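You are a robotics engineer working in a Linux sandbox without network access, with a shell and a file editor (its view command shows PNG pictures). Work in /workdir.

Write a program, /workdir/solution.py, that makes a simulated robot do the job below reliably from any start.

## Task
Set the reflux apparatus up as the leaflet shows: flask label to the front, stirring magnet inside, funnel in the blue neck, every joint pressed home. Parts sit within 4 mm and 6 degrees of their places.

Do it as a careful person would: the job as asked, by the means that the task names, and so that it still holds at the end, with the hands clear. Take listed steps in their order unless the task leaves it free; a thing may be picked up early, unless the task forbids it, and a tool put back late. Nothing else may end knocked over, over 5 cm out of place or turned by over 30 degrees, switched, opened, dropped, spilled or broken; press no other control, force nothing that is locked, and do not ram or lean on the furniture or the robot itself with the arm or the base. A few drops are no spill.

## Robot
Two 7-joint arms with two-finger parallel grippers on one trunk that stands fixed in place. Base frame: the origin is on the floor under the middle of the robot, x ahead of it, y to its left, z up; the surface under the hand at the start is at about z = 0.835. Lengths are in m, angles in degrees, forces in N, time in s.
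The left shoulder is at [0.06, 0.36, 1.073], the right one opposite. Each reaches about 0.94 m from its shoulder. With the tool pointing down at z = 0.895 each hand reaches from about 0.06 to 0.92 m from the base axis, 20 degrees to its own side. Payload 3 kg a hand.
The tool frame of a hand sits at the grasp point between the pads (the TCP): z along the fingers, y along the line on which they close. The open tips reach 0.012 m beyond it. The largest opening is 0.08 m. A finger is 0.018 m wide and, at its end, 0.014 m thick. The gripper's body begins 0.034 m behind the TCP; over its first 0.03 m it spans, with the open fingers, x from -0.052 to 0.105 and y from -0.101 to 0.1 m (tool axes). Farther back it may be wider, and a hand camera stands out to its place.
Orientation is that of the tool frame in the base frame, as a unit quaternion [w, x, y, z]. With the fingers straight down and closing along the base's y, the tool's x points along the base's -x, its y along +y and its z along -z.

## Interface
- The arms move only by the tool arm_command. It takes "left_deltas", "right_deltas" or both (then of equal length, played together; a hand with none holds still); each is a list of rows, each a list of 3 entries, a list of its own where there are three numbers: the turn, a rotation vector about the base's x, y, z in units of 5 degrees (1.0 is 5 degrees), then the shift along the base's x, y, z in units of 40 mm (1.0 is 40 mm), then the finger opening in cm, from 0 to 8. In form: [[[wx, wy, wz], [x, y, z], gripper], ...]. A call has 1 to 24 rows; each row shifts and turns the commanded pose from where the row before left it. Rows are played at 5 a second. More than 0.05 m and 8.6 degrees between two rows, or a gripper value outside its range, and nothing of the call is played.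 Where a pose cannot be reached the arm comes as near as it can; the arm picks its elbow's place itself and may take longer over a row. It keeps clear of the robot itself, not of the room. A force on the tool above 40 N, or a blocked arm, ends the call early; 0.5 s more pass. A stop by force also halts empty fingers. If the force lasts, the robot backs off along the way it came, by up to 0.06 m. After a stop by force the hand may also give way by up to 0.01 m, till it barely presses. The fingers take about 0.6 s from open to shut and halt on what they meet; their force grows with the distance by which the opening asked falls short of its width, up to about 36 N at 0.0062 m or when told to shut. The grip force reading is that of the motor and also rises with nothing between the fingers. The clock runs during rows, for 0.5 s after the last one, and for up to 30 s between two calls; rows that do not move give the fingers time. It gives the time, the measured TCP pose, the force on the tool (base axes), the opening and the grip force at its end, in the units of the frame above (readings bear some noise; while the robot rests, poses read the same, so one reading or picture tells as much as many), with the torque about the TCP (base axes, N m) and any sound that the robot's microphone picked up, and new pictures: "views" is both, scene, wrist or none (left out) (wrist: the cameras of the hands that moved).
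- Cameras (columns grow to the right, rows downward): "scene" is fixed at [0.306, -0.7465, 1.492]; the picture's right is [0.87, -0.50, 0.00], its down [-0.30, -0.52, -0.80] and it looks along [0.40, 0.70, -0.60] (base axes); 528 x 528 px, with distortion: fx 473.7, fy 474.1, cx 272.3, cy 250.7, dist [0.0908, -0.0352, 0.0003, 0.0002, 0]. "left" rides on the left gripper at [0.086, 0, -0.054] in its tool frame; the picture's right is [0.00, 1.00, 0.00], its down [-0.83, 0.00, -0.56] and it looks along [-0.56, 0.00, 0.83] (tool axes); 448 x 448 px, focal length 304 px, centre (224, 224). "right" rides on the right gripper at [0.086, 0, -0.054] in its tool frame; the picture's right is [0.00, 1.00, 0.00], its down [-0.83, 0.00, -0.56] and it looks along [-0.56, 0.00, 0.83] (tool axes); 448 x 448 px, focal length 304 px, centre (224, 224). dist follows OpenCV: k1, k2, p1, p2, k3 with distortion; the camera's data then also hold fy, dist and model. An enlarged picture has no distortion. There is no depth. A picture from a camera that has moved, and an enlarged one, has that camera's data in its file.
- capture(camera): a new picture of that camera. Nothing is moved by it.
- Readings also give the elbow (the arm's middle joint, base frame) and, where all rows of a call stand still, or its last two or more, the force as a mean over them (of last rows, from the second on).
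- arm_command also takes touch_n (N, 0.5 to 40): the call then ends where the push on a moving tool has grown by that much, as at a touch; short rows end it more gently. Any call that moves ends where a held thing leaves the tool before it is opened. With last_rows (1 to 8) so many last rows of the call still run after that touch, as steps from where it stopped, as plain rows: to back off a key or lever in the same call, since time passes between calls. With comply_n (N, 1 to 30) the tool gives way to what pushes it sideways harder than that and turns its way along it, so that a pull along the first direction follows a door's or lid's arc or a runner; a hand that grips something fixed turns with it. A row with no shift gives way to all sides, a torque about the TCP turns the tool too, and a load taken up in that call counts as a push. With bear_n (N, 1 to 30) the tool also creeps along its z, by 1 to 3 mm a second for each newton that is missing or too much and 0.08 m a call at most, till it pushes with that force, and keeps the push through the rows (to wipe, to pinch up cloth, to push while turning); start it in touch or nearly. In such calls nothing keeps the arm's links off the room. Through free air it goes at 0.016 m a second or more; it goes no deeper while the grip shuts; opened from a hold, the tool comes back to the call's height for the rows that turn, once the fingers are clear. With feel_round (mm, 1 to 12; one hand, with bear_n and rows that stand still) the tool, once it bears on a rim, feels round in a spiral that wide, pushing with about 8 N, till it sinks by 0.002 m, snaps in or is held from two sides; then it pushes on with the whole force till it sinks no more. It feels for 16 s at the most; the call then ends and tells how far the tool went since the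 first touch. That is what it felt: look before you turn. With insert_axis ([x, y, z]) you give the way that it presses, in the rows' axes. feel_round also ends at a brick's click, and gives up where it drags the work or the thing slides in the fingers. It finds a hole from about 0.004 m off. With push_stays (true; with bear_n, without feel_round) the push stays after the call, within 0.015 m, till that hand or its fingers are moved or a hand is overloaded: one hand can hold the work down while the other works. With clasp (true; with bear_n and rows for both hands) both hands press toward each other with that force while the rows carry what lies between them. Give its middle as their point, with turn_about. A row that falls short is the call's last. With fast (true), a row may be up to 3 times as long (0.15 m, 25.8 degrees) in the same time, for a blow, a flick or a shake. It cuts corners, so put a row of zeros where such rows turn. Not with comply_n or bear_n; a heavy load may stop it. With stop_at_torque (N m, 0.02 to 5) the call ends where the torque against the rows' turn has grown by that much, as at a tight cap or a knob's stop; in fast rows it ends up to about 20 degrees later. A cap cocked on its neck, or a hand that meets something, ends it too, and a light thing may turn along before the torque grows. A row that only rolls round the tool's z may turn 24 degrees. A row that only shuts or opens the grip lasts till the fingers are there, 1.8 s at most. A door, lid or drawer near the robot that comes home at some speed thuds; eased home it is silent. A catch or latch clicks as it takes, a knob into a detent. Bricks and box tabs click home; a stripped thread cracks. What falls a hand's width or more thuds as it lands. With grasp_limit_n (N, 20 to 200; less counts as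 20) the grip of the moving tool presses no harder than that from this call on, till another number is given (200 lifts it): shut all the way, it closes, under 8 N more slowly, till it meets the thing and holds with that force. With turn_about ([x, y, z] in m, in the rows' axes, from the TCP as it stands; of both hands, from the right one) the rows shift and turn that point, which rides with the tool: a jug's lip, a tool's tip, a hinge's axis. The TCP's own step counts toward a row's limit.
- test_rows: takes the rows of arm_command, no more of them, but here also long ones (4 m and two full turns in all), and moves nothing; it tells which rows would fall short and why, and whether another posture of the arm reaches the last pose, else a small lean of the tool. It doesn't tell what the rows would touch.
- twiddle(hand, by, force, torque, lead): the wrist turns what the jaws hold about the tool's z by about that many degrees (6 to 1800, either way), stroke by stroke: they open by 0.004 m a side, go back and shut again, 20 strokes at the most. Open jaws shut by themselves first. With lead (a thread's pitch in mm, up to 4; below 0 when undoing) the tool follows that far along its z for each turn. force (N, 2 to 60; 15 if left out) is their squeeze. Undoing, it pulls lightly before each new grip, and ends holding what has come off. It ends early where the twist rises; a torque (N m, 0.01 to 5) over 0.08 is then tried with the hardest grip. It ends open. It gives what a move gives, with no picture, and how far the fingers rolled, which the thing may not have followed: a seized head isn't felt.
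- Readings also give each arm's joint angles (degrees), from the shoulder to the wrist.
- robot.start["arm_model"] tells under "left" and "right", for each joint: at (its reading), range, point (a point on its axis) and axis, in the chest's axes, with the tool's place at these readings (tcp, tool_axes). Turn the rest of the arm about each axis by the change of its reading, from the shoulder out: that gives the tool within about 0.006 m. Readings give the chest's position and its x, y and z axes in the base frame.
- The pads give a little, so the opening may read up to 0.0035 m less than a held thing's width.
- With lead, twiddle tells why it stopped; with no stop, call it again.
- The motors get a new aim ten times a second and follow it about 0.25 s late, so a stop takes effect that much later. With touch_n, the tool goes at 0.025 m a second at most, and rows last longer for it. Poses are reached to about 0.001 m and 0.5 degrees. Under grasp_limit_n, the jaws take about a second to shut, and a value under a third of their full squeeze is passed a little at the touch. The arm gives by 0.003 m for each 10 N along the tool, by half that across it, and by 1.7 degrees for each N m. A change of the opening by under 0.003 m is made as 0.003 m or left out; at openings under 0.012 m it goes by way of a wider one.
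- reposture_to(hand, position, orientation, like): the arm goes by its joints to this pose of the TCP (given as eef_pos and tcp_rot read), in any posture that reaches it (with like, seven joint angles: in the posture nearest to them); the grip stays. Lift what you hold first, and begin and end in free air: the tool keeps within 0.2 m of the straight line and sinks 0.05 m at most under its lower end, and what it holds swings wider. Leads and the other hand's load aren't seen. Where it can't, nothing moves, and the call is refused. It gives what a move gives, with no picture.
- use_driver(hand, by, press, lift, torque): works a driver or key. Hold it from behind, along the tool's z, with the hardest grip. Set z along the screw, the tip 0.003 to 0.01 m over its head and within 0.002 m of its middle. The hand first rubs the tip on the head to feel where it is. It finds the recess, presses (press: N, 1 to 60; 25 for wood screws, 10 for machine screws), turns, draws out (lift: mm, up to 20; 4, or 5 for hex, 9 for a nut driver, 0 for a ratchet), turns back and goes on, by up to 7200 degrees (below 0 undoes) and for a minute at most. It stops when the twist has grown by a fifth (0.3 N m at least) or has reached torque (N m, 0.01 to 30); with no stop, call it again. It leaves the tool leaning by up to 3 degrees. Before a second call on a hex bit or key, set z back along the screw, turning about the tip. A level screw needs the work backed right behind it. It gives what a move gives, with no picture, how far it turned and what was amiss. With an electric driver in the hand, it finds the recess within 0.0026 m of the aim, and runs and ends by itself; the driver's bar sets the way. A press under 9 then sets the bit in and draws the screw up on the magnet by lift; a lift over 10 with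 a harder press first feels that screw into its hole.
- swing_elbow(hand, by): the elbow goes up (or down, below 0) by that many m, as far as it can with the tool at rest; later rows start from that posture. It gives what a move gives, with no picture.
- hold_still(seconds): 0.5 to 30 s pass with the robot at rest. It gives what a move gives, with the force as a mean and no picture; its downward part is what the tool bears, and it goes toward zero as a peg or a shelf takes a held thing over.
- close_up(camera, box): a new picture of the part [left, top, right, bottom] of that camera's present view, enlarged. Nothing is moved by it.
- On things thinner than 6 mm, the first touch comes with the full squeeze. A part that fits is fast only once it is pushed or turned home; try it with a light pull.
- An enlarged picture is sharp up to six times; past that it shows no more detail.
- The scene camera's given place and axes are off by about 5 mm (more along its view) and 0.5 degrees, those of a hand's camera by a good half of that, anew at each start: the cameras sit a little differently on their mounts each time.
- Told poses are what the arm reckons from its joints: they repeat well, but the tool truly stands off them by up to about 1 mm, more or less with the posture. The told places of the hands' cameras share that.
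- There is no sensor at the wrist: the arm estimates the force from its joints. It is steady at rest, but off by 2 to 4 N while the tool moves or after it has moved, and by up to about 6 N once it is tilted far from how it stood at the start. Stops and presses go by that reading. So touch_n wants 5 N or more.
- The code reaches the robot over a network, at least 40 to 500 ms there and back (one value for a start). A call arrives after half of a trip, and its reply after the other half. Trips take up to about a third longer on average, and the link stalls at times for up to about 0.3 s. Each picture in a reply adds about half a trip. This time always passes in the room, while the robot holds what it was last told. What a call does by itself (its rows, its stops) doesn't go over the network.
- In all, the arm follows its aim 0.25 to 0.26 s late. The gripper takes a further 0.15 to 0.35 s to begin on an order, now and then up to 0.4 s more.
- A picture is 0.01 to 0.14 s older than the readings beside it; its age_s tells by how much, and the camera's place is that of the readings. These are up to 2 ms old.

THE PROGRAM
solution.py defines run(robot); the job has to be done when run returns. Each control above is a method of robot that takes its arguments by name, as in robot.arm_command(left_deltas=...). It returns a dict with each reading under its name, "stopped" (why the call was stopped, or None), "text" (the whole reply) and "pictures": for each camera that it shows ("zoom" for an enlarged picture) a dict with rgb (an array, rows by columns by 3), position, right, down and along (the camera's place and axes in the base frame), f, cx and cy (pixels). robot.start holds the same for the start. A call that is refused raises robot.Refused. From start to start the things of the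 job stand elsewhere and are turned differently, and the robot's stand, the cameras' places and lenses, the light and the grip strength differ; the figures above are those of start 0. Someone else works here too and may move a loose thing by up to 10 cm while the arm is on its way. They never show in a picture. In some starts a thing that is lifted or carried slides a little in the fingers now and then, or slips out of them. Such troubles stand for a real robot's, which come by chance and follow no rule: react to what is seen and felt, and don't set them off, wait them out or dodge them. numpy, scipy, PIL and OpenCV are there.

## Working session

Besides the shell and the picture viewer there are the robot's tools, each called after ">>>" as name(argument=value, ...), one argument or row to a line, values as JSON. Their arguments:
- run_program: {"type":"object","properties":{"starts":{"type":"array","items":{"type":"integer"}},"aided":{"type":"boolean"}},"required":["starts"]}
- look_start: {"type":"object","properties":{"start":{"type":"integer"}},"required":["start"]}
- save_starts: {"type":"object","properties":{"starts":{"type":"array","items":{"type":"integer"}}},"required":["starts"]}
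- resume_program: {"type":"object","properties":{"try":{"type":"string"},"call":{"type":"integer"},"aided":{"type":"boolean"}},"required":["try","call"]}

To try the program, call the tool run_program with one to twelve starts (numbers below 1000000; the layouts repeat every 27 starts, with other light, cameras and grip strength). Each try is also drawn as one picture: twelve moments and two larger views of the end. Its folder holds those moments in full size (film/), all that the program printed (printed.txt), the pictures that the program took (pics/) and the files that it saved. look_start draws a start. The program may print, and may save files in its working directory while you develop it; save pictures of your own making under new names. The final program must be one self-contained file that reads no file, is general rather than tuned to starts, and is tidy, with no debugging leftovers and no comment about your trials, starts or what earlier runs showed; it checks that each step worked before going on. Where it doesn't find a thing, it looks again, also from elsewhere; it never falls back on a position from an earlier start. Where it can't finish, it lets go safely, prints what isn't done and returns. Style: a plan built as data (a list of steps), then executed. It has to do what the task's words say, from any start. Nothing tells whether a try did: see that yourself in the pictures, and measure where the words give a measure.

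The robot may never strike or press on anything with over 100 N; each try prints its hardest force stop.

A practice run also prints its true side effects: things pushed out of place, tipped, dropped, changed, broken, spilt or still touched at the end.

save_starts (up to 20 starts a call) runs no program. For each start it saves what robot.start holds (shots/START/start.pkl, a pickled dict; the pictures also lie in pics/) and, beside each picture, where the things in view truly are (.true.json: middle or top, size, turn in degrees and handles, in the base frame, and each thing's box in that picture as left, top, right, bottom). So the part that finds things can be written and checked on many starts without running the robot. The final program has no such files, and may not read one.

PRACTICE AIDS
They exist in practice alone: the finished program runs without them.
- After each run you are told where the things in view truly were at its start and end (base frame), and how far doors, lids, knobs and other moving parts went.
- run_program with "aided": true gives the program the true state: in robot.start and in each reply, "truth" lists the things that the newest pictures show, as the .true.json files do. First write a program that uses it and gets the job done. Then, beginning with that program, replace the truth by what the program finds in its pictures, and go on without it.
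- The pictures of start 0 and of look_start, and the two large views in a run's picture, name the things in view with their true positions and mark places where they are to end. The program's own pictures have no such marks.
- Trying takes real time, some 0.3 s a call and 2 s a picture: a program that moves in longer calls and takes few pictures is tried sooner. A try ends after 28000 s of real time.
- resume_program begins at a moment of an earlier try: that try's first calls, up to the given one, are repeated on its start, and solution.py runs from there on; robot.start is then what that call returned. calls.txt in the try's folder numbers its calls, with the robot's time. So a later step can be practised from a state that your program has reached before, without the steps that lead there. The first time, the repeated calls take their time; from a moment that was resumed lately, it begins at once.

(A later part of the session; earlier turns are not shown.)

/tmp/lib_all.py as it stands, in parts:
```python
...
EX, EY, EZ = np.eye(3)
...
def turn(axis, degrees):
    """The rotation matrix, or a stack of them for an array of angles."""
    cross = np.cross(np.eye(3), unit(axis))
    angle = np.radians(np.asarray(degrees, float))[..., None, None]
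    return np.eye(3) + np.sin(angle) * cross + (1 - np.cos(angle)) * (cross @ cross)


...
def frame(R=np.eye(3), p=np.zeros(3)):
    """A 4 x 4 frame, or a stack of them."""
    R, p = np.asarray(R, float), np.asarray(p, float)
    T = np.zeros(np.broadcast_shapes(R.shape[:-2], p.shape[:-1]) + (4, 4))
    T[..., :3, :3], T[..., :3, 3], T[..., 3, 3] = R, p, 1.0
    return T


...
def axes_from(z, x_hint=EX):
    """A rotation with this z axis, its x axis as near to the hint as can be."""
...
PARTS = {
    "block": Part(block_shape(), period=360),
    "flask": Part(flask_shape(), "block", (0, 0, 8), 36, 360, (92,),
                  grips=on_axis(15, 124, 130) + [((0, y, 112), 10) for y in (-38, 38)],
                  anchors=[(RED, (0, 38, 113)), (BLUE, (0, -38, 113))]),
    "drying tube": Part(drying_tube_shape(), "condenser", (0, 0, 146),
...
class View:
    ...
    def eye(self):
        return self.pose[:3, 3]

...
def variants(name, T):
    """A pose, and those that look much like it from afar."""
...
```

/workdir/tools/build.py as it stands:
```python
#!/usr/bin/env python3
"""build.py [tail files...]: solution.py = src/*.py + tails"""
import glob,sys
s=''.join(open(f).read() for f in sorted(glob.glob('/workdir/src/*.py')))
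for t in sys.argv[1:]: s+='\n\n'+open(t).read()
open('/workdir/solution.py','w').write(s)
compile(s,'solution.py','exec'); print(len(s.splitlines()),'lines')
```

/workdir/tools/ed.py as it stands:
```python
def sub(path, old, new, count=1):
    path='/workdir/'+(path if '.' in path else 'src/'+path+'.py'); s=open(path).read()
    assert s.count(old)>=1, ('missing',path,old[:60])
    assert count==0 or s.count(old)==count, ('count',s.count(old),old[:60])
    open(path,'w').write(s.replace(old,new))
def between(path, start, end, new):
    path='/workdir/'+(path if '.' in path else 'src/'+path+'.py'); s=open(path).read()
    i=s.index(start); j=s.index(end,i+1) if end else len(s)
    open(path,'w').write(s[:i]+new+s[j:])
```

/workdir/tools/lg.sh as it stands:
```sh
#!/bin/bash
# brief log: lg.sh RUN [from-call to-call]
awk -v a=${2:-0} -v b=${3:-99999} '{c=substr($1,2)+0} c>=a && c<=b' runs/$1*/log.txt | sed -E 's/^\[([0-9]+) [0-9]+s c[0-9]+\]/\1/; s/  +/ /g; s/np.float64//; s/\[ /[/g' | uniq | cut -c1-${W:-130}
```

View /tmp/m.png

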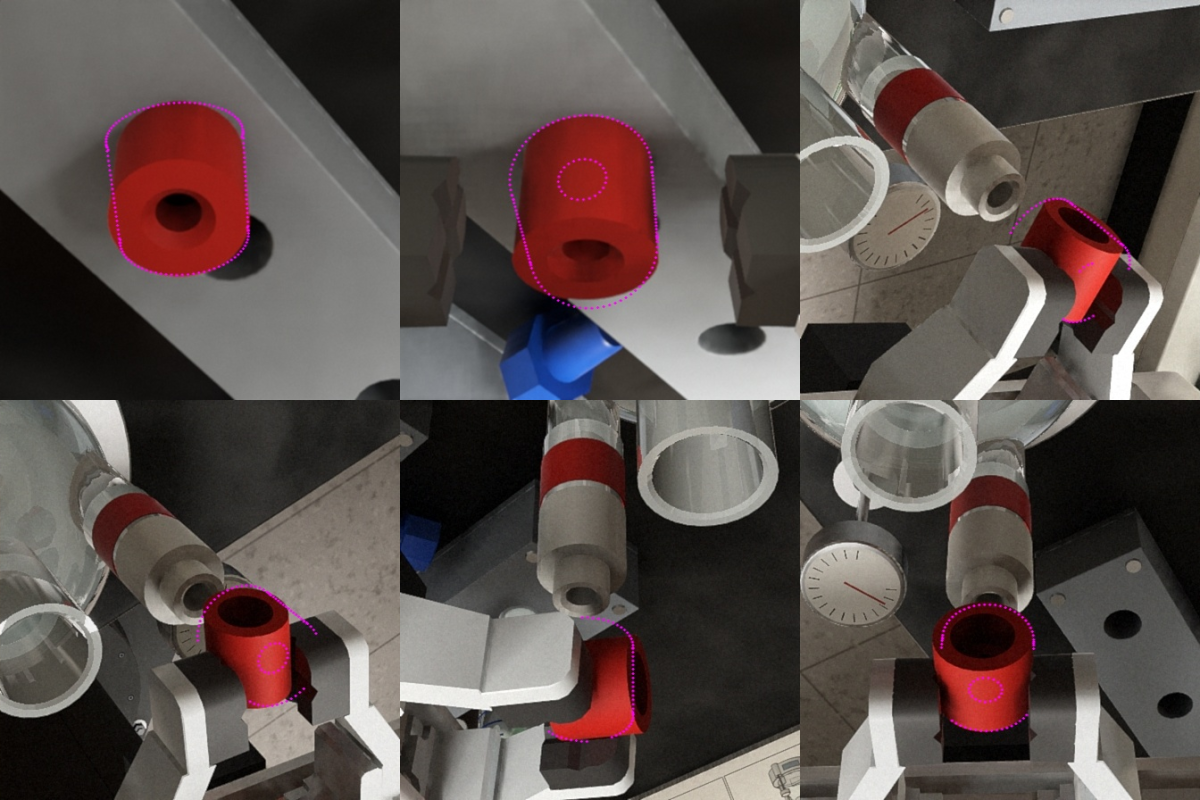

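```bash
cd /workdir && W=150 tools/lg.sh 034_start11 0 400 | grep -E 'sleeve'; cat src/d_find.py
```

```text
39 search sleeve 14 q0.49 m0.47 [619.7 -308.2 873.6] [-0.64 -0.77 0.02] -38 err[0 1 2]


# ---------------------------------------------------------------- finding things

# Each hue's direction (degrees) in the plane of log(r/g) and log(g/b), its tolerance, and how vivid it is at least.
HUES = {RED: (5, 16, 0.45), ORANGE: (47, 16, 0.2), YELLOW: (85, 14, 0.27), GREEN: (148, 25, 0.45), BLUE: (238, 28, 0.35)}
LIGHT = GLASS


def ramp(values, low, high):
    return np.clip((values - low) / (high - low), 0, 1)


def smooth_level(grey, mask):
    """The smooth brightness of a face, fitted past what lies on it."""
    v, u = np.nonzero(mask)
    x, y = (u - u.mean()) / 100, (v - v.mean()) / 100
    terms = np.stack([x ** i * y ** j for i in range(4) for j in range(4 - i)], 1)
    values, level = grey[mask], np.full(len(u), np.median(grey[mask]))
    for width in (25, 12, 6):
        weight = 1 / (1 + ((values - level) / width) ** 4)
        normal = (terms.T * weight) @ terms + np.diag([0.0] + [1e-3 * len(u)] * 9)
        level = terms @ np.linalg.solve(normal, terms.T @ (weight * values))
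    return level


class Tints:
    """For each pixel of a view, how much it speaks for (+1) or against (-1) each material; 0 where it cannot tell."""

    def __init__(self, view, known):
        self.view, n = view, view.size
        rgb = cv2.GaussianBlur(view.rgb.astype(np.float32), (0, 0), 0.7)
        grey = rgb.mean(2)
        plain = (np.ptp(rgb, axis=2) < 0.4 * grey) & (grey > 70) & (rgb.max(2) < 250)
        if plain.sum() > 500:
            rgb /= np.median(rgb[plain] / grey[plain, None], 0)
        red, green, blue = np.moveaxis(np.log(rgb + 12), 2, 0)
        hue, vivid = np.degrees(np.arctan2(green - blue, red - green)), np.hypot(green - blue, red - green)
        self.rays = view.rays(np.stack(np.meshgrid(*[np.arange(1, n, 2.0)] * 2), -1))
        self.depth = np.full(self.rays.shape[:2], 9.0)
        ground = cv2.resize(self.trace_room(known), (n, n), interpolation=cv2.INTER_NEAREST)
        floor = cv2.morphologyEx(cv2.blur(grey, (3, 3)), cv2.MORPH_OPEN, np.ones((n // 10,) * 2))
        excess = grey - cv2.blur(np.minimum(floor, 75), (15, 15))
        light, white = ramp(excess, 22, 52), ramp(excess, 40, 100)
        tells = (ground > 0) & (cv2.erode(ground, np.ones((5, 5))) == cv2.dilate(ground, np.ones((5, 5))))
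        for face in np.unique(ground[tells & (ground > 1)]):
            on = tells & (ground == face)
            level = smooth_level(grey, on)
            white[on] = np.where(level > 240, 0.5, 0.15 + 0.85 * ramp(grey[on] - level, 5, 20))
            light[on] = np.maximum(white[on], 0.25 + 0.25 * ramp(level - grey[on], 8, 20))
        self.maps = np.zeros((n, n, STEEL + 1), np.float16)
        hued = np.zeros((n, n), np.float32)
        for material, (angle, tolerance, least) in HUES.items():
            like = ramp(abs(wrap(hue - angle)), 1.4 * tolerance, tolerance) * ramp(vivid, 0.7 * least, 1.1 * least)
            like *= ramp(rgb.max(2), 45, 60)
            self.maps[..., material] = np.maximum(2 * like - 1, light * 0.5 - 1) * (ground > 0)
            hued = np.maximum(hued, like)
        self.maps[..., WHITE] = ((2 * white - 1) * (1 - hued) - 0.3 * hued) * tells
        self.maps[..., LIGHT] = ((2 * light - 1) * (1 - hued) - 0.3 * hued) * tells
        self.maps[..., STEEL] = cv2.dilate(self.maps[..., LIGHT].astype(np.float32), np.ones((3, 3)))
        self.maps[..., NOTHING] = (1 - 2 * np.maximum(light, hued)) * tells
        for shape, T in view.screens:
            self.explain(shape, T)

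    def cast(self, shape, T):
        """The distance to a placed shape along the ray of every second pixel."""
        corners = apply(T, list(itertools.product(*np.transpose(shape.bounds))))
        pixels, depth = self.view.project(corners)
        low, high = np.zeros(2, int), np.array(self.depth.shape)
        if depth.min() > 0.02:
            low, high = (np.clip(edge, 0, high).astype(int) for edge in (pixels.min(0) / 2, pixels.max(0) / 2 + 1))
        window, reach = np.s_[low[1]:high[1], low[0]:high[0]], np.full(self.depth.shape, 9.0)
        rays = self.rays[window]
        if rays.size:
            eye = apply(inverse(T), self.view.eye)
            reach[window] = shape.cast(eye, rays.reshape(-1, 3) @ T[:3, :3])[0].reshape(rays.shape[:2])
        return reach

    def trace_room(self, known):
        """Number the ground behind each pixel: 1 for the counter, from 2 on for the racks' faces, else 0."""
        grounds = np.full(self.depth.shape, not known, np.uint8)
        for name, (shape, T) in known.items():
            if name in PARTS:
                continue
            reach = self.cast(shape, T)
            nearer = reach < self.depth
            self.depth[nearer] = reach[nearer]
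            at = apply(inverse(T), self.view.eye + self.rays[nearer] * reach[nearer, None]) / MM
            ground = (name == "counter") * (at[:, 2] > -0.5)
            if name == "racks":
                ground = np.zeros(len(at), int)
                for k, (middle, half, height) in enumerate(RACKS):
                    gap = np.c_[abs(at[:, :2] - middle) - half, at[:, 2] - height]
                    on = (gap < 1).all(1)
                    screw = (gap[:, :2] > -11).all(1) & (gap[:, 2] > -0.5)
                    ground[on] = np.where(screw, 0, 2 + 3 * k + gap.argmax(1))[on]
                for x, y, radius, _ in RACK_HOLES:
                    ground[np.hypot(at[:, 0] - x, at[:, 1] - y) < radius + 1] = 1
            grounds[nearer] = ground
        return grounds

    def explain(self, shape, T, own=()):
        """Take the pixels that a thing covers out of the search, but for hues that are not its own."""
        reach = self.cast(shape, T)
        self.depth = np.minimum(self.depth, reach)
        covered = cv2.resize((reach < 9).astype(np.uint8), self.maps.shape[:2], interpolation=cv2.INTER_NEAREST)
        covered = cv2.dilate(covered, np.ones((4, 4))) > 0
        self.maps[covered] *= (self.maps[covered] > 0) & [m in HUES and m not in own for m in range(STEEL + 1)]

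    def at(self, points, materials):
        pixels, depth = self.view.project(points)
        inside = (depth > 0.03) & (pixels > 0).all(-1) & (pixels < self.view.size).all(-1)
        u, v = np.moveaxis(np.where(inside[..., None], pixels, 0).astype(int), -1, 0)
        reach = np.linalg.norm(points - self.view.eye, axis=-1)
        return self.maps[v, u, materials].astype(np.float32) * (inside & (reach < self.depth[v // 2, u // 2] + 6 * MM))


@functools.cache
def spine(shape):
    """A few points well inside a shape, and their materials."""
    rows = []
    for cone in shape.cones:
        count = int(round(cone[6] / (6 * MM)))
        rows += [[*(cone[:3] + cone[3:6] * cone[6] * (k + 0.5) / count), cone[9]] for k in range(count)]
    rows = np.array(rows + [[*T[:3, 3], material] for T, _, material in shape.boxes[:1]])
    rows = rows[np.unique(np.linspace(0, len(rows) - 1, 8).astype(int))]
    return rows[:, :3], rows[:, 3].astype(int)


@functools.cache
def probes(shape, count=160):
    """Pairs of points just outside and just inside a shape, with their normals and the materials within."""
    rng, skin = np.random.default_rng(0), shape.skin(0.002)
    points = skin[rng.integers(len(skin), size=4000)] + 4 * MM * unit(rng.standard_normal((4000, 3)))
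    points = points[shape.distance(points) > 1.5 * MM]
    normals = unit(np.stack([shape.distance(points + d) - shape.distance(points - d) for d in np.eye(3) * MM], 1))
    surface = points - normals * shape.distance(points)[:, None]
    features, chosen = np.c_[surface / shape.extent, 0.4 * normals], [0]
    gaps = np.full(len(points), np.inf)
    for _ in range(count - 1):
        gaps = np.minimum(gaps, np.linalg.norm(features - features[chosen[-1]], axis=1))
        chosen.append(gaps.argmax())
    surface, normals = surface[chosen], normals[chosen]
    inner = surface - 2 * MM * normals
    materials = np.array([shape.cast(p + 3 * MM * n, -n[None])[1][0] for p, n in zip(inner, normals)])
    kept = materials != NOTHING
    return (surface + 2.5 * MM * normals)[kept], inner[kept], normals[kept], materials[kept]


class Search:
    """The search for things in a set of views, in a world of things that are known already."""

    def __init__(self, views, world):
        self.views, self.world = views, world
        self.tints = [Tints(view, world.things) for view in views]
        self.rng = np.random.default_rng(1)
        for name in world.things:
            if name in PARTS:
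                self.explain(name)

    def explain(self, name):
        shape, T = self.world.things[name]
        own = {*shape.cones[:, 9], *(box[2] for box in shape.boxes), *([BLUE] if name == "block" else [])}
        for tints in self.tints:
            tints.explain(shape, T, own)

    def near(self, point, border=-30):
        """The views that have this point in them, the nearest first."""
        return sorted((t for t in self.tints if t.view.sees(np.array([point]), border=border, screened=False)[0]),
                      key=lambda t: np.linalg.norm(t.view.eye - point))

    def anchors(self, material, count, region):
        """The places at which the most views show this material; region is None or a point to keep near."""
        points, heights = [np.zeros((0, 3))], np.arange(4, 180, 4) * MM
        for tints in self.tints:
            inner = cv2.distanceTransform((tints.maps[..., material] > 0.4).astype(np.uint8), cv2.DIST_L2, 3)
            v, u = np.nonzero((inner > 1.5) & (inner >= cv2.dilate(inner, np.ones((5, 5)))))
            pick = self.rng.permutation(len(u))[:150]
            rays = tints.view.rays(np.c_[u[pick], v[pick]] + 0.5)
            rays = rays[rays[:, 2] < -0.2]
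            line = tints.view.eye + rays[:, None] * ((TABLE + heights - tints.view.eye[2]) / rays[:, 2:])[..., None]
            best = self.agreement(line, material).argmax(1) if len(rays) else []
            points.append(line[np.arange(len(rays)), best])
        points = np.vstack(points)
        if region is not None:
            points = points[np.linalg.norm((points - region)[:, :2], axis=1) < 0.2]
        score, chosen = self.agreement(points, material), []
        while len(chosen) < count and len(score) and score.max() > 0.25:
            chosen.append(points[score.argmax()])
            score[np.linalg.norm(points - chosen[-1], axis=1) < (12 if material in HUES else 20) * MM] = -1
        return chosen

    def agreement(self, points, material):
        around = np.vstack([np.zeros(3), np.eye(3), -np.eye(3)]) * 3 * MM
        values = np.array([t.at(points[..., None, :] + around[:1 if points.ndim > 2 else 7], material).mean(-1)
                           for t in self.tints])
        return values.sum(0) / ((values != 0).sum(0) + 1.5)

    def score(self, shape, poses):
        """How well the colours in and beside the outline agree with each pose, from -1 to 1."""
        outer, inner, normals, materials = probes(shape)
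        outer, inner, normals = apply(poses, outer), apply(poses, inner), normals @ np.swapaxes(poses[:, :3, :3], 1, 2)
        worth = np.where(np.isin(materials, list(HUES)), 2.0, 1.0)
        sums = np.zeros((2, 2, len(poses)))
        for tints in self.near(inner.mean((0, 1)))[:7]:
            facing = dot(normals, unit(tints.view.eye - inner.mean(1))[:, None])
            for k, (points, kinds, weight) in enumerate(((inner, materials, ramp(facing, -0.3, 0) * (1.1 - facing) * worth),
                                                         (outer, np.zeros_like(materials), ramp(abs(facing), 0.4, 0.1)))):
                n, m = np.nonzero(weight > 0)
                values, weight = tints.at(points[n, m], kinds[m]), (weight / weight.sum(1, keepdims=True))[n, m]
                sums[k] += [np.bincount(n, weight * x, len(poses)) for x in (values, values != 0)]
        sunk = np.maximum(TABLE - inner[..., 2].min(1), 0)
        return [0.6, 0.4] @ (sums[:, 0] / (sums[:, 1] + 0.8)) - sunk / (20 * MM)

    def climb(self, part, T):
        """Random search round a pose."""
        shape = part.shape
        for shift in (5 * MM, 3 * MM, 1.5 * MM):
            spins = self.rng.standard_normal((160, 3)) * min(0.35, 1.5 * shift / shape.extent)
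            R = Rotation.from_rotvec(spins).as_matrix() @ T[:3, :3]
            if part.period == 360 and shape.extent < 0.095:
                R[::2] = R[::2] @ turn(EZ, self.rng.uniform(0, 360, 80))
            pivot = shape.middle * EZ
            poses = frame(R, apply(T, pivot) + self.rng.standard_normal((160, 3)) * shift * 0.7 - R @ pivot)
            poses[0] = T
            score = self.score(shape, poses)
            T = poses[score.argmax()]
        return T, score.max()

    def shortlist(self, shape, poses, place):
        """The numbers of the poses in which the views of a place show most of a shape's core."""
        core, materials = spine(shape)
        centres = apply(poses, core)
        kept = np.flatnonzero(centres[..., 2].min(1) > TABLE)
        rough = sum(t.at(centres[kept], materials).mean(1) for t in self.near(place))
        return kept[np.argsort(-rough)[:300]] if len(kept) and np.ndim(rough) else []

    def shifts(self, name, T):
        """The best rough pose, with its score, of a part that has been moved along the counter from a pose."""
        shape = PARTS[name].shape
        places = grid(-0.13, 0.13, -0.13, 0.13, 0.003 + shape.extent / 30)
        drops = {0, round(TABLE - apply(T, shape.skin(0.005))[:, 2].min(), 2)}
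        poses = np.vstack([frame(p=np.c_[places, np.full(len(places), drop)]) @ T for drop in drops])
        poses = poses[self.shortlist(shape, poses, apply(T, shape.middle))]
        score = self.score(shape, poses) if len(poses) else []
        return [(poses[score.argmax()], score.max() + 0.04)] if len(poses) else []

    def guesses(self, name, last=None):
        """Rough poses of a part with their scores, the best first; last: the pose near which to search."""
        part = PARTS[name]
        found, region = ([], None) if last is None else (self.shifts(name, last), apply(last, part.shape.middle))
        k = np.arange(int(250 + 6000 * part.shape.extent * (name != "flask"))) + 0.5
        z = 1 - 2 * k / len(k)
        ways = np.c_[np.sqrt(1 - z * z) * np.cos(2.4 * k), np.sqrt(1 - z * z) * np.sin(2.4 * k), z]
        resting = np.array([*(turn(EZ, np.arange(0, 360, 6)) @ turn(EY, part.lying[0]) @ EZ), EZ, -EZ])
        turns = np.array([axes_from(way, EZ) for way in [*ways, *resting]])
        bonus = np.r_[np.zeros(len(ways)), np.full(len(resting), 0.04)]
        if part.period == 360:
            rolls = turn(EZ, np.arange(0, 360, 22.5 if name == "flask" else 90))
            turns, bonus = (turns[:, None] @ rolls).reshape(-1, 3, 3), np.repeat(bonus, len(rolls))
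            turns, bonus = np.vstack([turns, turn(EZ, np.arange(0, 360, 15))]), np.r_[bonus, np.full(24, 0.04)]
        for material, points in part.anchors:
            bonuses = np.repeat(bonus, len(points))
            for anchor in self.anchors(material, 6 if material in HUES else 24, region):
                poses = frame(turns[:, None], anchor - points @ np.swapaxes(turns, 1, 2)).reshape(-1, 4, 4)
                kept = self.shortlist(part.shape, poses, anchor)
                if len(kept):
                    score = self.score(part.shape, poses[kept]) + bonuses[kept]
                    for group in (bonuses[kept] > 0, bonuses[kept] == 0):
                        if group.any():
                            found.append((poses[kept][group][score[group].argmax()], score[group].max()))
        found = distinct(part, found, 6 * MM)[:8]
        return distinct(part, [self.climb(part, T) for T, _ in found], 5 * MM)

    def part(self, name, last=None):
        """The best fit of a part, with its merit."""
        part, best = PARTS[name], (Fit(np.eye(4)), 0.0)
        guesses = self.guesses(name, last)
        for T, score in guesses[:5]:
            if score < guesses[0][1] - 0.25:
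                break
            views = [t.view for t in self.near(apply(T, part.shape.middle), 10)[:7]]
            for start in variants(name, T):
                fit = fit_part(name, start, views, self.world, 3 * MM)
                if (rest := at_rest(name, fit.pose, self.world)) is not None:
                    level = fit_resting(name, rest, views, self.world, 1.5 * MM)
                    fit = level if level.quality > fit.quality - (0.2 if name == "magnet" else 0.04) else fit
                merit = 0.5 * (fit.quality + self.score(part.shape, fit.pose[None])[0]) - self.world.misfit(name, fit.pose)
                if merit > best[1]:
                    best, witnesses = (fit, merit), views
        if best[1] > 0:
            return best_roll(name, best[0], lambda start: refit(name, start, witnesses, self.world, 1.5 * MM)), best[1]
        return best

    def upright(self, shape, points, materials, places, yaws):
        """The place and the yaw on the counter at which points of an upright thing meet their materials best."""
        def score(poses):
            values = np.array([t.at(apply(poses, points), materials) for t in self.tints])
            return (values.sum(0) / ((values != 0).sum(0) + 1)).mean(1)
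        poses = frame(p=np.c_[places, np.full(len(places), TABLE)])
        poses = poses[np.argsort(-score(poses @ frame(turn(EZ, np.median(yaws)))))[:8]]
        poses = (poses[:, None] @ frame(turn(EZ, yaws))).reshape(-1, 4, 4)
        T = poses[score(poses).argmax()]
        views = [t.view for t in self.tints]
        others = list(self.world.things.values())
        fit = fit_pose(shape, T, views, [6 * MM, 6 * MM, 0.3 * MM], [0.02, 0.02, np.ptp(yaws[:2]) / 2 + 0.05],
                       others, step=shape.extent / 25)
        return fit_pose(shape, fit.pose, views, [2 * MM, 2 * MM, 0.3 * MM], [0.02, 0.02, np.ptp(yaws[:2]) / 4 + 0.05],
                        others, step=shape.extent / 25)

    def racks(self):
        points = [(x + a * i + 7 * i * out, y + b * j, height) for (x, y), (a, b), height in RACKS
                  for i in (-1, 1) for j in np.linspace(-0.6, 0.6, 3) for out in (-1, 1)]
        points += [(x + a * i, y + b * j + 7 * j * out, height) for (x, y), (a, b), height in RACKS
                   for i in (-0.5, 0.5) for j in (-1, 1) for out in (-1, 1)]
        return self.upright(FURNITURE["racks"], np.array(points) * MM, np.tile([LIGHT, NOTHING], len(points) // 2),
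                            grid(0.5, 0.78, -0.6, -0.1, 0.008), np.zeros(2))

    def leaflet(self):
        corners, room = LEAFLET.marks[:, :3], self.world.things["racks"][1][:3, 3]
        across, up = unit(corners[1] - corners[0]), unit(corners[3] - corners[0])
        points = [corners[0] + across * d + up * 0.012 * out for d in np.linspace(0.03, 0.39, 6) for out in (1, -1)]
        points += [corner + up * d + across * 0.012 * out * side for corner, side in zip(corners, (1, -1))
                   for d in (0.015, 0.035, 0.06) for out in (1, -1)]
        return self.upright(LEAFLET, np.array(points), np.tile([LIGHT, NOTHING], len(points) // 2),
                            room[:2] + grid(0.25, 0.48, -0.05, 0.4, 0.008), np.arange(-12, 13, 3.0))

    def block(self):
        spokes = turn(EZ, np.arange(0, 360, 30)) @ EX
        well = np.array([57.9, 52.2, 37]) + np.vstack([np.zeros(3), spokes[::2] * 7])
        points = np.vstack([spokes * 62 + (0, 0, 35.5), spokes * 76 + (0, 0, 35.5), well]) * MM
        room = self.world.things["racks"][1][:3, 3]
        fit = self.upright(PARTS["block"].shape, points, np.repeat([LIGHT, NOTHING, LIGHT], [12, 12, 7]),
                           room[:2] + grid(-0.08, 0.46, -0.2, 0.72, 0.007), np.arange(0, 360, 5.0))
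        return fit, fit.quality


def grid(x0, x1, y0, y1, step):
    return np.stack(np.meshgrid(np.arange(x0, x1, step), np.arange(y0, y1, step)), -1).reshape(-1, 2)


def alike(part, A, B, within):
    """Whether two poses put both ends of a part's axis in the same places."""
    ends = np.array(part.shape.bounds) * EZ
    return np.linalg.norm(apply(A, ends) - apply(B, ends), axis=1).max() < within


def distinct(part, scored, within):
    """Scored poses, the best first, without those that are like a better one."""
    kept = []
    for T, score in sorted(scored, key=lambda pair: -pair[1]):
        if not any(alike(part, T, other, within) for other, _ in kept):
            kept.append((T, score))
    return kept


def better(fit, rivals, margin):
    """A fit, or the best of its rivals if that beats it by the margin."""
    return max([fit, *rivals], key=lambda other: other.quality + margin * (other is fit))


def best_roll(name, fit, fit_from):
    """A fit, or a better one that is turned about the part's axis; all round, if the fit is weak."""
    if PARTS[name].period == 360 and name != "block":
        for rolls in (range(30, 331, 15) if name != "flask" and fit.quality < 0.55 else (), (-18, -12, -6, 6, 12, 18)):
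            fit = better(fit, [fit_from(fit.pose @ frame(turn(EZ, roll))) for roll in rolls], 0.03)
    return fit


def variants(name, T):
    """A pose, and those that look much like it from afar."""
    part = PARTS[name]
    middle = part.shape.middle * EZ
    if name in ("adaptor", "sleeve", "condenser"):
        return [T, T @ frame(turn(EX, 180), 2 * middle)]
    return [T]


def at_rest(name, T, world):
    """The pose near this one in which the part lies or stands level on what is under it, if there is one."""
    part = PARTS[name]
    tilt, middle = angle_between(T[:3, 2], EZ), apply(T, part.shape.middle * EZ)
    level = min((0, *part.lying, 180), key=lambda t: abs(t - tilt))
    if abs(level - tilt) > (45 if name == "magnet" else np.degrees(2.5 * MM / part.shape.extent)):
        return None
    T = turned_about(T, turn(np.cross(EZ, T[:3, 2] + 1e-9), level - tilt), middle)
    foot = apply(T, part.shape.skin(0.005))[:, 2].min() - world.pose("racks")[2, 3]
    drop = min((foot - height * MM for height in (0, *(rack[2] for rack in RACKS))), key=abs)
    return shifted(T, -drop * EZ) if abs(drop) < 3 * MM else None


def roll_error(name, tilt):
    """How far (degrees) to search a part's turn about its own axis, where its axis is known to this tilt."""
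    return {0: 0.01, 45: 12, 60: 12, 360: tilt * (1 if name in ("flask", "block") else 2.5)}[PARTS[name].period]


def screens_for(name, world):
    return [thing for other, thing in world.things.items() if other not in (name, "counter", "shelf")]


def fit_part(name, T, views, world, shift, tilt=None):
    """Fit a part near a pose, free in all directions."""
    shape = PARTS[name].shape
    tilt = tilt or min(1.3 * np.degrees(shift / shape.extent), 14)
    return fit_pose(shape, T, views, shift, [tilt, tilt, roll_error(name, tilt)], screens_for(name, world),
                    T[:3, :3], shape.middle * EZ)


def fit_resting(name, T, views, world, shift):
    """Fit a part that keeps its height and its tilt."""
    shape, axes = PARTS[name].shape, axes_from(T[:3, 2], EZ)
    tilt, upward = min(1.3 * np.degrees(shift / shape.extent), 12), axes[2] ** 2
    tilts = 0.2 * min(tilt, 4) + upward * tilt
    tilts[2] = roll_error(name, tilt)
    return fit_pose(shape, T, views, 0.5 * MM + (1 - upward) * shift, tilts, screens_for(name, world),
                    axes, shape.middle * EZ)


def fit_upright(name, T, views, others, shift):
    """Fit a part of the tower, which stays upright."""
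    part = PARTS[name]
    yaw = 0.01 if name not in ("block", "flask") else 0.5 * shift / MM
    return fit_pose(part.shape, T, views, [shift, shift, 0.3 * shift], [0.01, 0.01, yaw], others, pivot=np.zeros(3))


def refit(name, T, views, world, shift):
    """Fit a part near a pose; if it lies level there, it is taken to stay so."""
    if name == "block":
        return fit_upright(name, T, views, screens_for(name, world), shift)
    rest = at_rest(name, T, world)
    return fit_part(name, T, views, world, shift) if rest is None else fit_resting(name, rest, views, world, shift)
```

```bash
cd /workdir && python3 - <<'E'
exec(open('tools/ed.py').read())
between('d_find','def variants(name, T):','def at_rest','''def variants(name, T):
    """A pose, and those that look much like it from afar."""
    turns = [np.eye(3), *[turn(EX, 180)] * (name in ("adaptor", "sleeve", "condenser"))]
    if name == "sleeve":
        up = axes_from(EZ, T[2, :3])
        turns += [up @ turn(axis, angle) for axis in (EX, EY) for angle in (90, -90)]
    middle = PARTS[name].shape.middle * EZ
    return [T @ frame(R, middle - R @ middle) for R in turns]


''')
E
python3 tools/build.py; grep -h 'held sleeve' runs/034*/log.txt runs/027*/log.txt | grep -v 'w18.8' | cut -c1-110; ls runs/034_start4/*.pkl runs/034_start8/*.pkl | tr '\n' ' '; cat src/e_arm.py; cat src/f_world.py
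```

```text
2750 lines
[427 653s c269]   held sleeve q0.60 tip [0.1 1.9 0.2] 1.0d w20.1 err[1 1 0]
[444 831s c305]   held sleeve q0.36 tip [-2.9 -1.9 -0.7] 4.6d w15.6 err[-2 -2  0]
[452 841s c306]   held sleeve q0.32 tip [ 0.6  0.2 -0.7] 0.5d w15.6 err[-2 -2  0]
[432 726s c274]   held sleeve q0.67 tip [-2.   0.4 -0.5] 0.9d w19.8 err[-1  0  0]
[546 932s c377]   held sleeve q0.66 tip [ 0.  -0.3  0.3] 0.6d w19.9 err[0 0 0]
[462 636s c133]   held sleeve q0.72 tip [ 0.6  1.2 -0.3] 0.9d w19.0 err[1 0 0]
[491 803s c141]   held sleeve q0.59 tip [-0.4 -0.1  0.2] 0.9d w19.2 err[0 0 0]
[556 893s c143]   held sleeve q0.51 tip [-0.5  1.4 -0.2] 1.3d w19.2 err[0 0 1]
[424 603s c111]   held sleeve q0.53 tip [-0.4 -0.1  0.2] 0.4d w20.1 err[0 0 0]
runs/034_start4/ck_0.pkl runs/034_start4/ck_150.pkl runs/034_start4/ck_78.pkl runs/034_start4/rec.pkl runs/034_start4/search_39.pkl runs/034_start4/search_55.pkl runs/034_start4/search_78.pkl runs/034_start4/sub_113.pkl runs/034_start4/sub_133.pkl runs/034_start4/sub_145.pkl runs/034_start4/sub_78.pkl runs/034_start4/sub_98.pkl runs/034_start8/ck_0.pkl runs/034_start8/ck_102.pkl runs/034_start8/ck_165.pkl runs/034_start8/ck_237.pkl runs/034_start8/ck_284.pkl runs/034_start8/ck_419.pkl runs/034_start8/ck_56.pkl runs/034_start8/rec.pkl runs/034_start8/search_327.pkl runs/034_start8/search_340.pkl runs/034_start8/search_356.pkl runs/034_start8/search_369.pkl runs/034_start8/search_385.pkl runs/034_start8/search_39.pkl runs/034_start8/search_398.pkl runs/034_start8/search_414.pkl runs/034_start8/search_56.pkl runs/034_start8/sub_102.pkl runs/034_start8/sub_122.pkl runs/034_start8/sub_165.pkl runs/034_start8/sub_184.pkl runs/034_start8/sub_237.pkl runs/034_start8/sub_256.pkl runs/034_start8/sub_284.pkl runs/034_start8/sub_301.pkl runs/034_start8/sub_314.pkl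 runs/034_start8/sub_327.pkl runs/034_start8/sub_340.pkl runs/034_start8/sub_356.pkl runs/034_start8/sub_369.pkl runs/034_start8/sub_385.pkl runs/034_start8/sub_398.pkl runs/034_start8/sub_414.pkl runs/034_start8/sub_56.pkl runs/034_start8/sub_75.pkl runs/034_start8/sub_86.pkl 

# ---------------------------------------------------------------- kinematics

class Arm:
    """Forward and inverse kinematics of one arm, from the model that the robot tells."""

    def __init__(self, start, hand):
        model, self.hand = start["arm_model"][hand], hand
        chest = frame(np.transpose(start["chest axes"]), start["chest position"])
        self.low, self.high = np.transpose(model["range"])
        self.points, self.axes = apply(chest, model["point"]), unit(model["axis"]) @ chest[:3, :3].T
        self.tool = chest @ frame(axes_from(model["tool_axes"][2], np.array(model["tool_axes"][0])), model["tcp"])
        links = self.links(-np.array(model["at"]))
        self.points = np.array([apply(link, point) for link, point in zip(links, self.points)])
        self.axes = np.array([link[:3, :3] @ axis for link, axis in zip(links, self.axes)])
        self.tool = links[6] @ self.tool
        self.shoulder, self.elbow, self.wrist = self.points[[0, 3, 4]]
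        self.low[3] = 34.0

    def links(self, q):
        """How each link has moved from where it is with all joints at zero."""
        links, T = [], np.eye(4)
        for k in range(7):
            R = turn(self.axes[k], q[..., k])
            T = T @ frame(R, self.points[k] - R @ self.points[k])
            links.append(T)
        return links

    def pose(self, q):
        return self.links(q)[6] @ self.tool

    def balls(self, q):
        """Centres and radii of balls that cover the upper arm, the forearm and the wrist."""
        links = self.links(q)
        up, side = unit(self.wrist - self.shoulder), self.axes[5]
        out = np.cross(up, side)
        groups = [(2, [self.shoulder + up * 0.14, self.shoulder + up * 0.25, self.elbow], [0.085, 0.085, 0.095]),
                  (4, [self.wrist - up * 0.28, self.wrist - up * 0.19], [0.075, 0.08]),
                  (4, [self.wrist - up * d + side * s for d in (0.1, 0.0) for s in (-0.06, 0.06)], [0.06] * 4),
                  (5, [self.wrist, self.wrist + out * 0.085 + up * 0.03, self.wrist + out * 0.088 - up * 0.035],
                   [0.06, 0.06, 0.052])]
        return (np.concatenate([apply(links[k], centres) for k, centres, _ in groups], -2),
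                np.concatenate([radii for _, _, radii in groups]))

    def postures(self, T, keep=6):
        """For each of a stack of tool poses, a few different joint postures and their strains, the easiest first."""
        up, normal = unit(self.wrist - self.shoulder), self.axes[3]
        upper, fore = self.elbow - self.shoulder, self.wrist - self.elbow
        a, b = np.linalg.norm(upper), np.linalg.norm(fore)
        q7 = np.arange(self.low[6] + 6, self.high[6] - 5, 5.0)
        back = inverse(self.pose(np.outer(q7, np.eye(7)[6])))
        reach = apply(T, apply(back, self.wrist)) - self.shoulder
        pin = (back[:, :3, :3] @ self.axes[5]) @ np.swapaxes(T[:, :3, :3], 1, 2)
        span, way = np.linalg.norm(reach, axis=-1), unit(reach)
        with np.errstate(all="ignore"):
            at_shoulder = np.arccos((a * a + span * span - b * b) / (2 * a * span))
            at_wrist = np.arccos((b * b + span * span - a * a) / (2 * b * span))
            upper_lean = at_shoulder + np.radians(angle_between(upper, up))
            fore_lean = -at_wrist - np.radians(angle_between(fore, up))
            first = unit(pin - dot(pin, way)[..., None] * way)
            cos = -dot(pin, way) / (np.tan(fore_lean) * dot(pin, first))
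            sin = np.sqrt(1 - cos * cos)
        crest = np.stack([cos[..., None] * first + sign * sin[..., None] * np.cross(way, first) for sign in (1, -1)], 2)
        level = unit(np.cross(EZ, way))[:, :, None] * SIDE[self.hand]
        swivel = np.degrees(np.arctan2(dot(crest, level), crest[..., 2] / np.hypot(way[..., :1], way[..., 1:2])))
        n, k, branch = np.nonzero((swivel > -50) & (swivel < 120))
        crest, swivel, way, pin = crest[n, k, branch], swivel[n, k, branch], way[n, k], pin[n, k]
        arm, forearm = (np.cos(lean[n, k])[:, None] * way + np.sin(lean[n, k])[:, None] * crest
                        for lean in (upper_lean, fore_lean))
        hinge, sense = np.cross(crest, way), self.axes @ up
        q1 = angle_about(self.axes[0], np.cross(normal, up), arm)
        q1 = np.where(abs(q1) > 110, wrap(q1 + 180), q1)
        axle = turn(self.axes[0], q1) @ normal
        q = np.stack([q1, angle_about(axle, up, arm), angle_about(sense[2] * arm, axle, hinge),
                      angle_about(hinge, arm, forearm), angle_about(sense[4] * forearm, hinge, pin),
                      angle_about(pin, forearm, T[n, :3, 2]), q7[k]], -1)
        strain = self.strain(q) + 0.4 * ((swivel - 10) / 80) ** 2 + 0.15 * (q[:, 2] / 100) ** 2
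        family = np.clip((swivel + 50) // 34, 0, 4).astype(int) * 2 + (abs(q[:, 4]) > 90)
        order = np.argsort(-strain)
        best, strains = np.zeros((len(T), 10, 7)), np.full((len(T), 10), np.inf)
        best[n[order], family[order]], strains[n[order], family[order]] = q[order], strain[order]
        order = np.argsort(strains, 1)[:, :keep]
        return np.take_along_axis(best, order[..., None], 1), np.take_along_axis(strains, order, 1)

    def strain(self, q):
        """How awkward postures are: 0 at ease, about 1 near a joint's end, infinite past it."""
        margin = np.minimum(q - self.low, self.high - q)
        strain = (np.maximum(1 - margin / [30, 20, 30, 22, 30, 25, 25], 0) ** 2).sum(-1)
        return np.where((margin > 4).all(-1), strain, np.inf)

    def jacobian(self, q, point):
        """The tool's pose, and how each joint shifts a point of the tool (first three rows) and turns it."""
        links = self.links(q)
        T = links[6] @ self.tool
        axes = np.stack([link[..., :3, :3] @ axis for link, axis in zip(links, self.axes)], -2)
        centres = np.stack([apply(link, centre) for link, centre in zip(links, self.points)], -2)
        return T, np.swapaxes(np.concatenate([np.cross(axes, apply(T, point)[..., None, :] - centres), axes], -1), -1, -2)

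    def nudge(self, q, point, goals):
        """Postures near the given ones that bring a point of the tool to the goals, whichever way the tool turns."""
        weights = np.array([1.0, 1.0, 1.0, 1.0, 0.15, 0.15, 0.05])
        for _ in range(5):
            T, J = self.jacobian(q, point)
            q = np.clip(q + least_step(J[..., :3, :], goals - apply(T, point), weights, 1e-3), self.low + 4, self.high - 4)
        return q

    def follow(self, q, goals):
        """The postures to which a short straight move of the tool leads, and their strains."""
        for _ in range(4):
            T, J = self.jacobian(q, np.zeros(3))
            error = np.concatenate([goals[..., :3, 3] - T[..., :3, 3],
                                    0.5 * np.cross(T[..., :3, :3], goals[..., :3, :3], axis=-2).sum(-1)], -1)
            q = q + least_step(J, error, np.ones(7), 2e-4)
        return q, np.where(abs(error).max(-1) < 0.004, self.strain(q), np.inf)


def least_step(J, error, weights, damping):
    """The least joint step (degrees) that removes an error."""
    across = np.swapaxes(J, -1, -2)
    pull = np.linalg.solve((J * weights) @ across + damping * np.eye(J.shape[-2]), error[..., None])
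    return np.degrees(weights * (across @ pull)[..., 0])


# ---------------------------------------------------------------- the world and collisions

def clusters(points, count):
    """Points in groups of equal size, each led by its most central one, and the groups' radii."""
    groups = [points]
    while len(groups) < count:
        groups = [half for group in groups
                  for half in np.array_split(group[np.argsort(group[:, np.ptp(group, axis=0).argmax()])], 2)]
    groups = [group[np.argsort(np.linalg.norm(group - group.mean(0), axis=1))] for group in groups]
    groups = np.array([np.resize(group, (len(groups[0]), 3)) for group in groups])
    return groups, np.linalg.norm(groups - groups[:, :1], axis=2).max(1)


def hand_clusters():
    """Points on the shut fingers and on the rest of the gripper: groups, radii, margins and how they open."""
    finger, whole = hand_shape(2, False).skin(0.007), hand_shape(0).skin(0.014)
    finger, reach = clusters(finger[finger[:, 1] > 0] - EY * MM, 8)
    body, radii = clusters(whole[whole[:, 2] < -33.5 * MM], 32)
    size = max(finger.shape[1], body.shape[1])
    groups = np.array([np.resize(group, (size, 3)) for group in [*finger, *(finger * (1, -1, 1)), *body]])
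    return groups, np.r_[reach, reach, radii], np.repeat([0, 0, 6 * MM], [8, 8, 32]), np.repeat([0.5, -0.5, 0], [8, 8, 32])


HAND_POINTS, HAND_RADII, HAND_MARGINS, HAND_SPREAD = hand_clusters()


class Balls:
    """A shape made of balls, in the base frame."""

    def __init__(self, centres, radii):
        self.centres, self.radii = centres, radii
        self.bounds = (centres - radii[:, None]).min(0), (centres + radii[:, None]).max(0)
        self.middle, self.extent = np.mean(self.bounds, 0), np.linalg.norm(self.bounds[1] - self.bounds[0]) / 2

    def distance(self, points):
        squares = dot(points, points)[:, None] - 2 * points @ self.centres.T + dot(self.centres, self.centres)
        return (np.sqrt(np.maximum(squares, 0)) - self.radii).min(1)

    def cast(self, origin, rays):
        along = rays @ (self.centres - origin).T
        inside = self.radii ** 2 - dot(self.centres - origin, self.centres - origin) + along ** 2
        return np.where((inside > 0) & (along > 0), along - np.sqrt(abs(inside)), 9.0).min(1), None


class World:
    """What is known of the room: each thing's shape and pose."""

    def __init__(self, things=()):
        self.things = dict(things)

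    def put(self, name, T):
        self.things[name] = (PARTS[name].shape, T)

    def pose(self, name):
        return self.things[name][1]

    def without(self, *names):
        return World({name: thing for name, thing in self.things.items() if name not in names})

    def only(self, *names):
        return World({name: self.things[name] for name in names})

    def plus(self, name, T):
        return World({**self.things, name: (PARTS[name].shape, T)})

    def joined(self, things):
        return World({**self.things, **things})

    def clearance(self, points, radii=0.0, cap=0.03):
        """The least gap between the things and each set of balls; the last axis but one runs over a set."""
        flat = points.reshape(-1, 3)
        radii = np.broadcast_to(radii, points.shape[:-1]).ravel()
        gap = np.full(len(flat), cap)
        if len(flat) == 0:
            return np.zeros(points.shape[:-2])
        columns, reach = np.ascontiguousarray(flat.T), radii.max() + cap
        for shape, T in self.things.values():
            middle, half = apply(T, shape.middle), abs(T[:3, :3]) @ (shape.bounds[1] - shape.middle) + reach
            near = np.flatnonzero(abs(columns[2] - middle[2]) < half[2])
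            for k in (1, 0):
                near = near[abs(columns[k, near] - middle[k]) < half[k]]
            if len(near):
                gap[near] = np.minimum(gap[near], shape.distance(apply(inverse(T), flat[near])) - radii[near])
        return gap.reshape(points.shape[:-1]).min(-1)

    def misfit(self, name, T):
        """How far a pose is from resting on something: 0 if it just touches, 0.1 for each 4 mm afloat or sunk."""
        gap = self.without(name).clearance(apply(T, PARTS[name].shape.skin(0.005)))
        return max(abs(float(gap)) - 2 * MM, 0) * 25

    def hand_gap(self, tools, openings, cap=0.02):
        """How far the gripper stays from the things at each pose; its body is given 6 mm more than the fingers."""
        spread = (np.broadcast_to(openings, len(tools))[:, None] * HAND_SPREAD)[..., None] * EY
        heads = apply(tools, HAND_POINTS[:, 0] + spread)[:, :, None]
        rough = self.clearance(heads, (HAND_RADII + HAND_MARGINS)[:, None], cap)
        gap = np.minimum((rough + HAND_RADII + (rough >= cap)).min(1, initial=cap), cap)
        n, k = np.nonzero((rough < gap[:, None]) & (gap[:, None] > -5 * MM))
        np.minimum.at(gap, n, self.clearance(apply(tools[n], HAND_POINTS[k] + spread[n, k, None]), HAND_MARGINS[k, None], cap))
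        return gap
```

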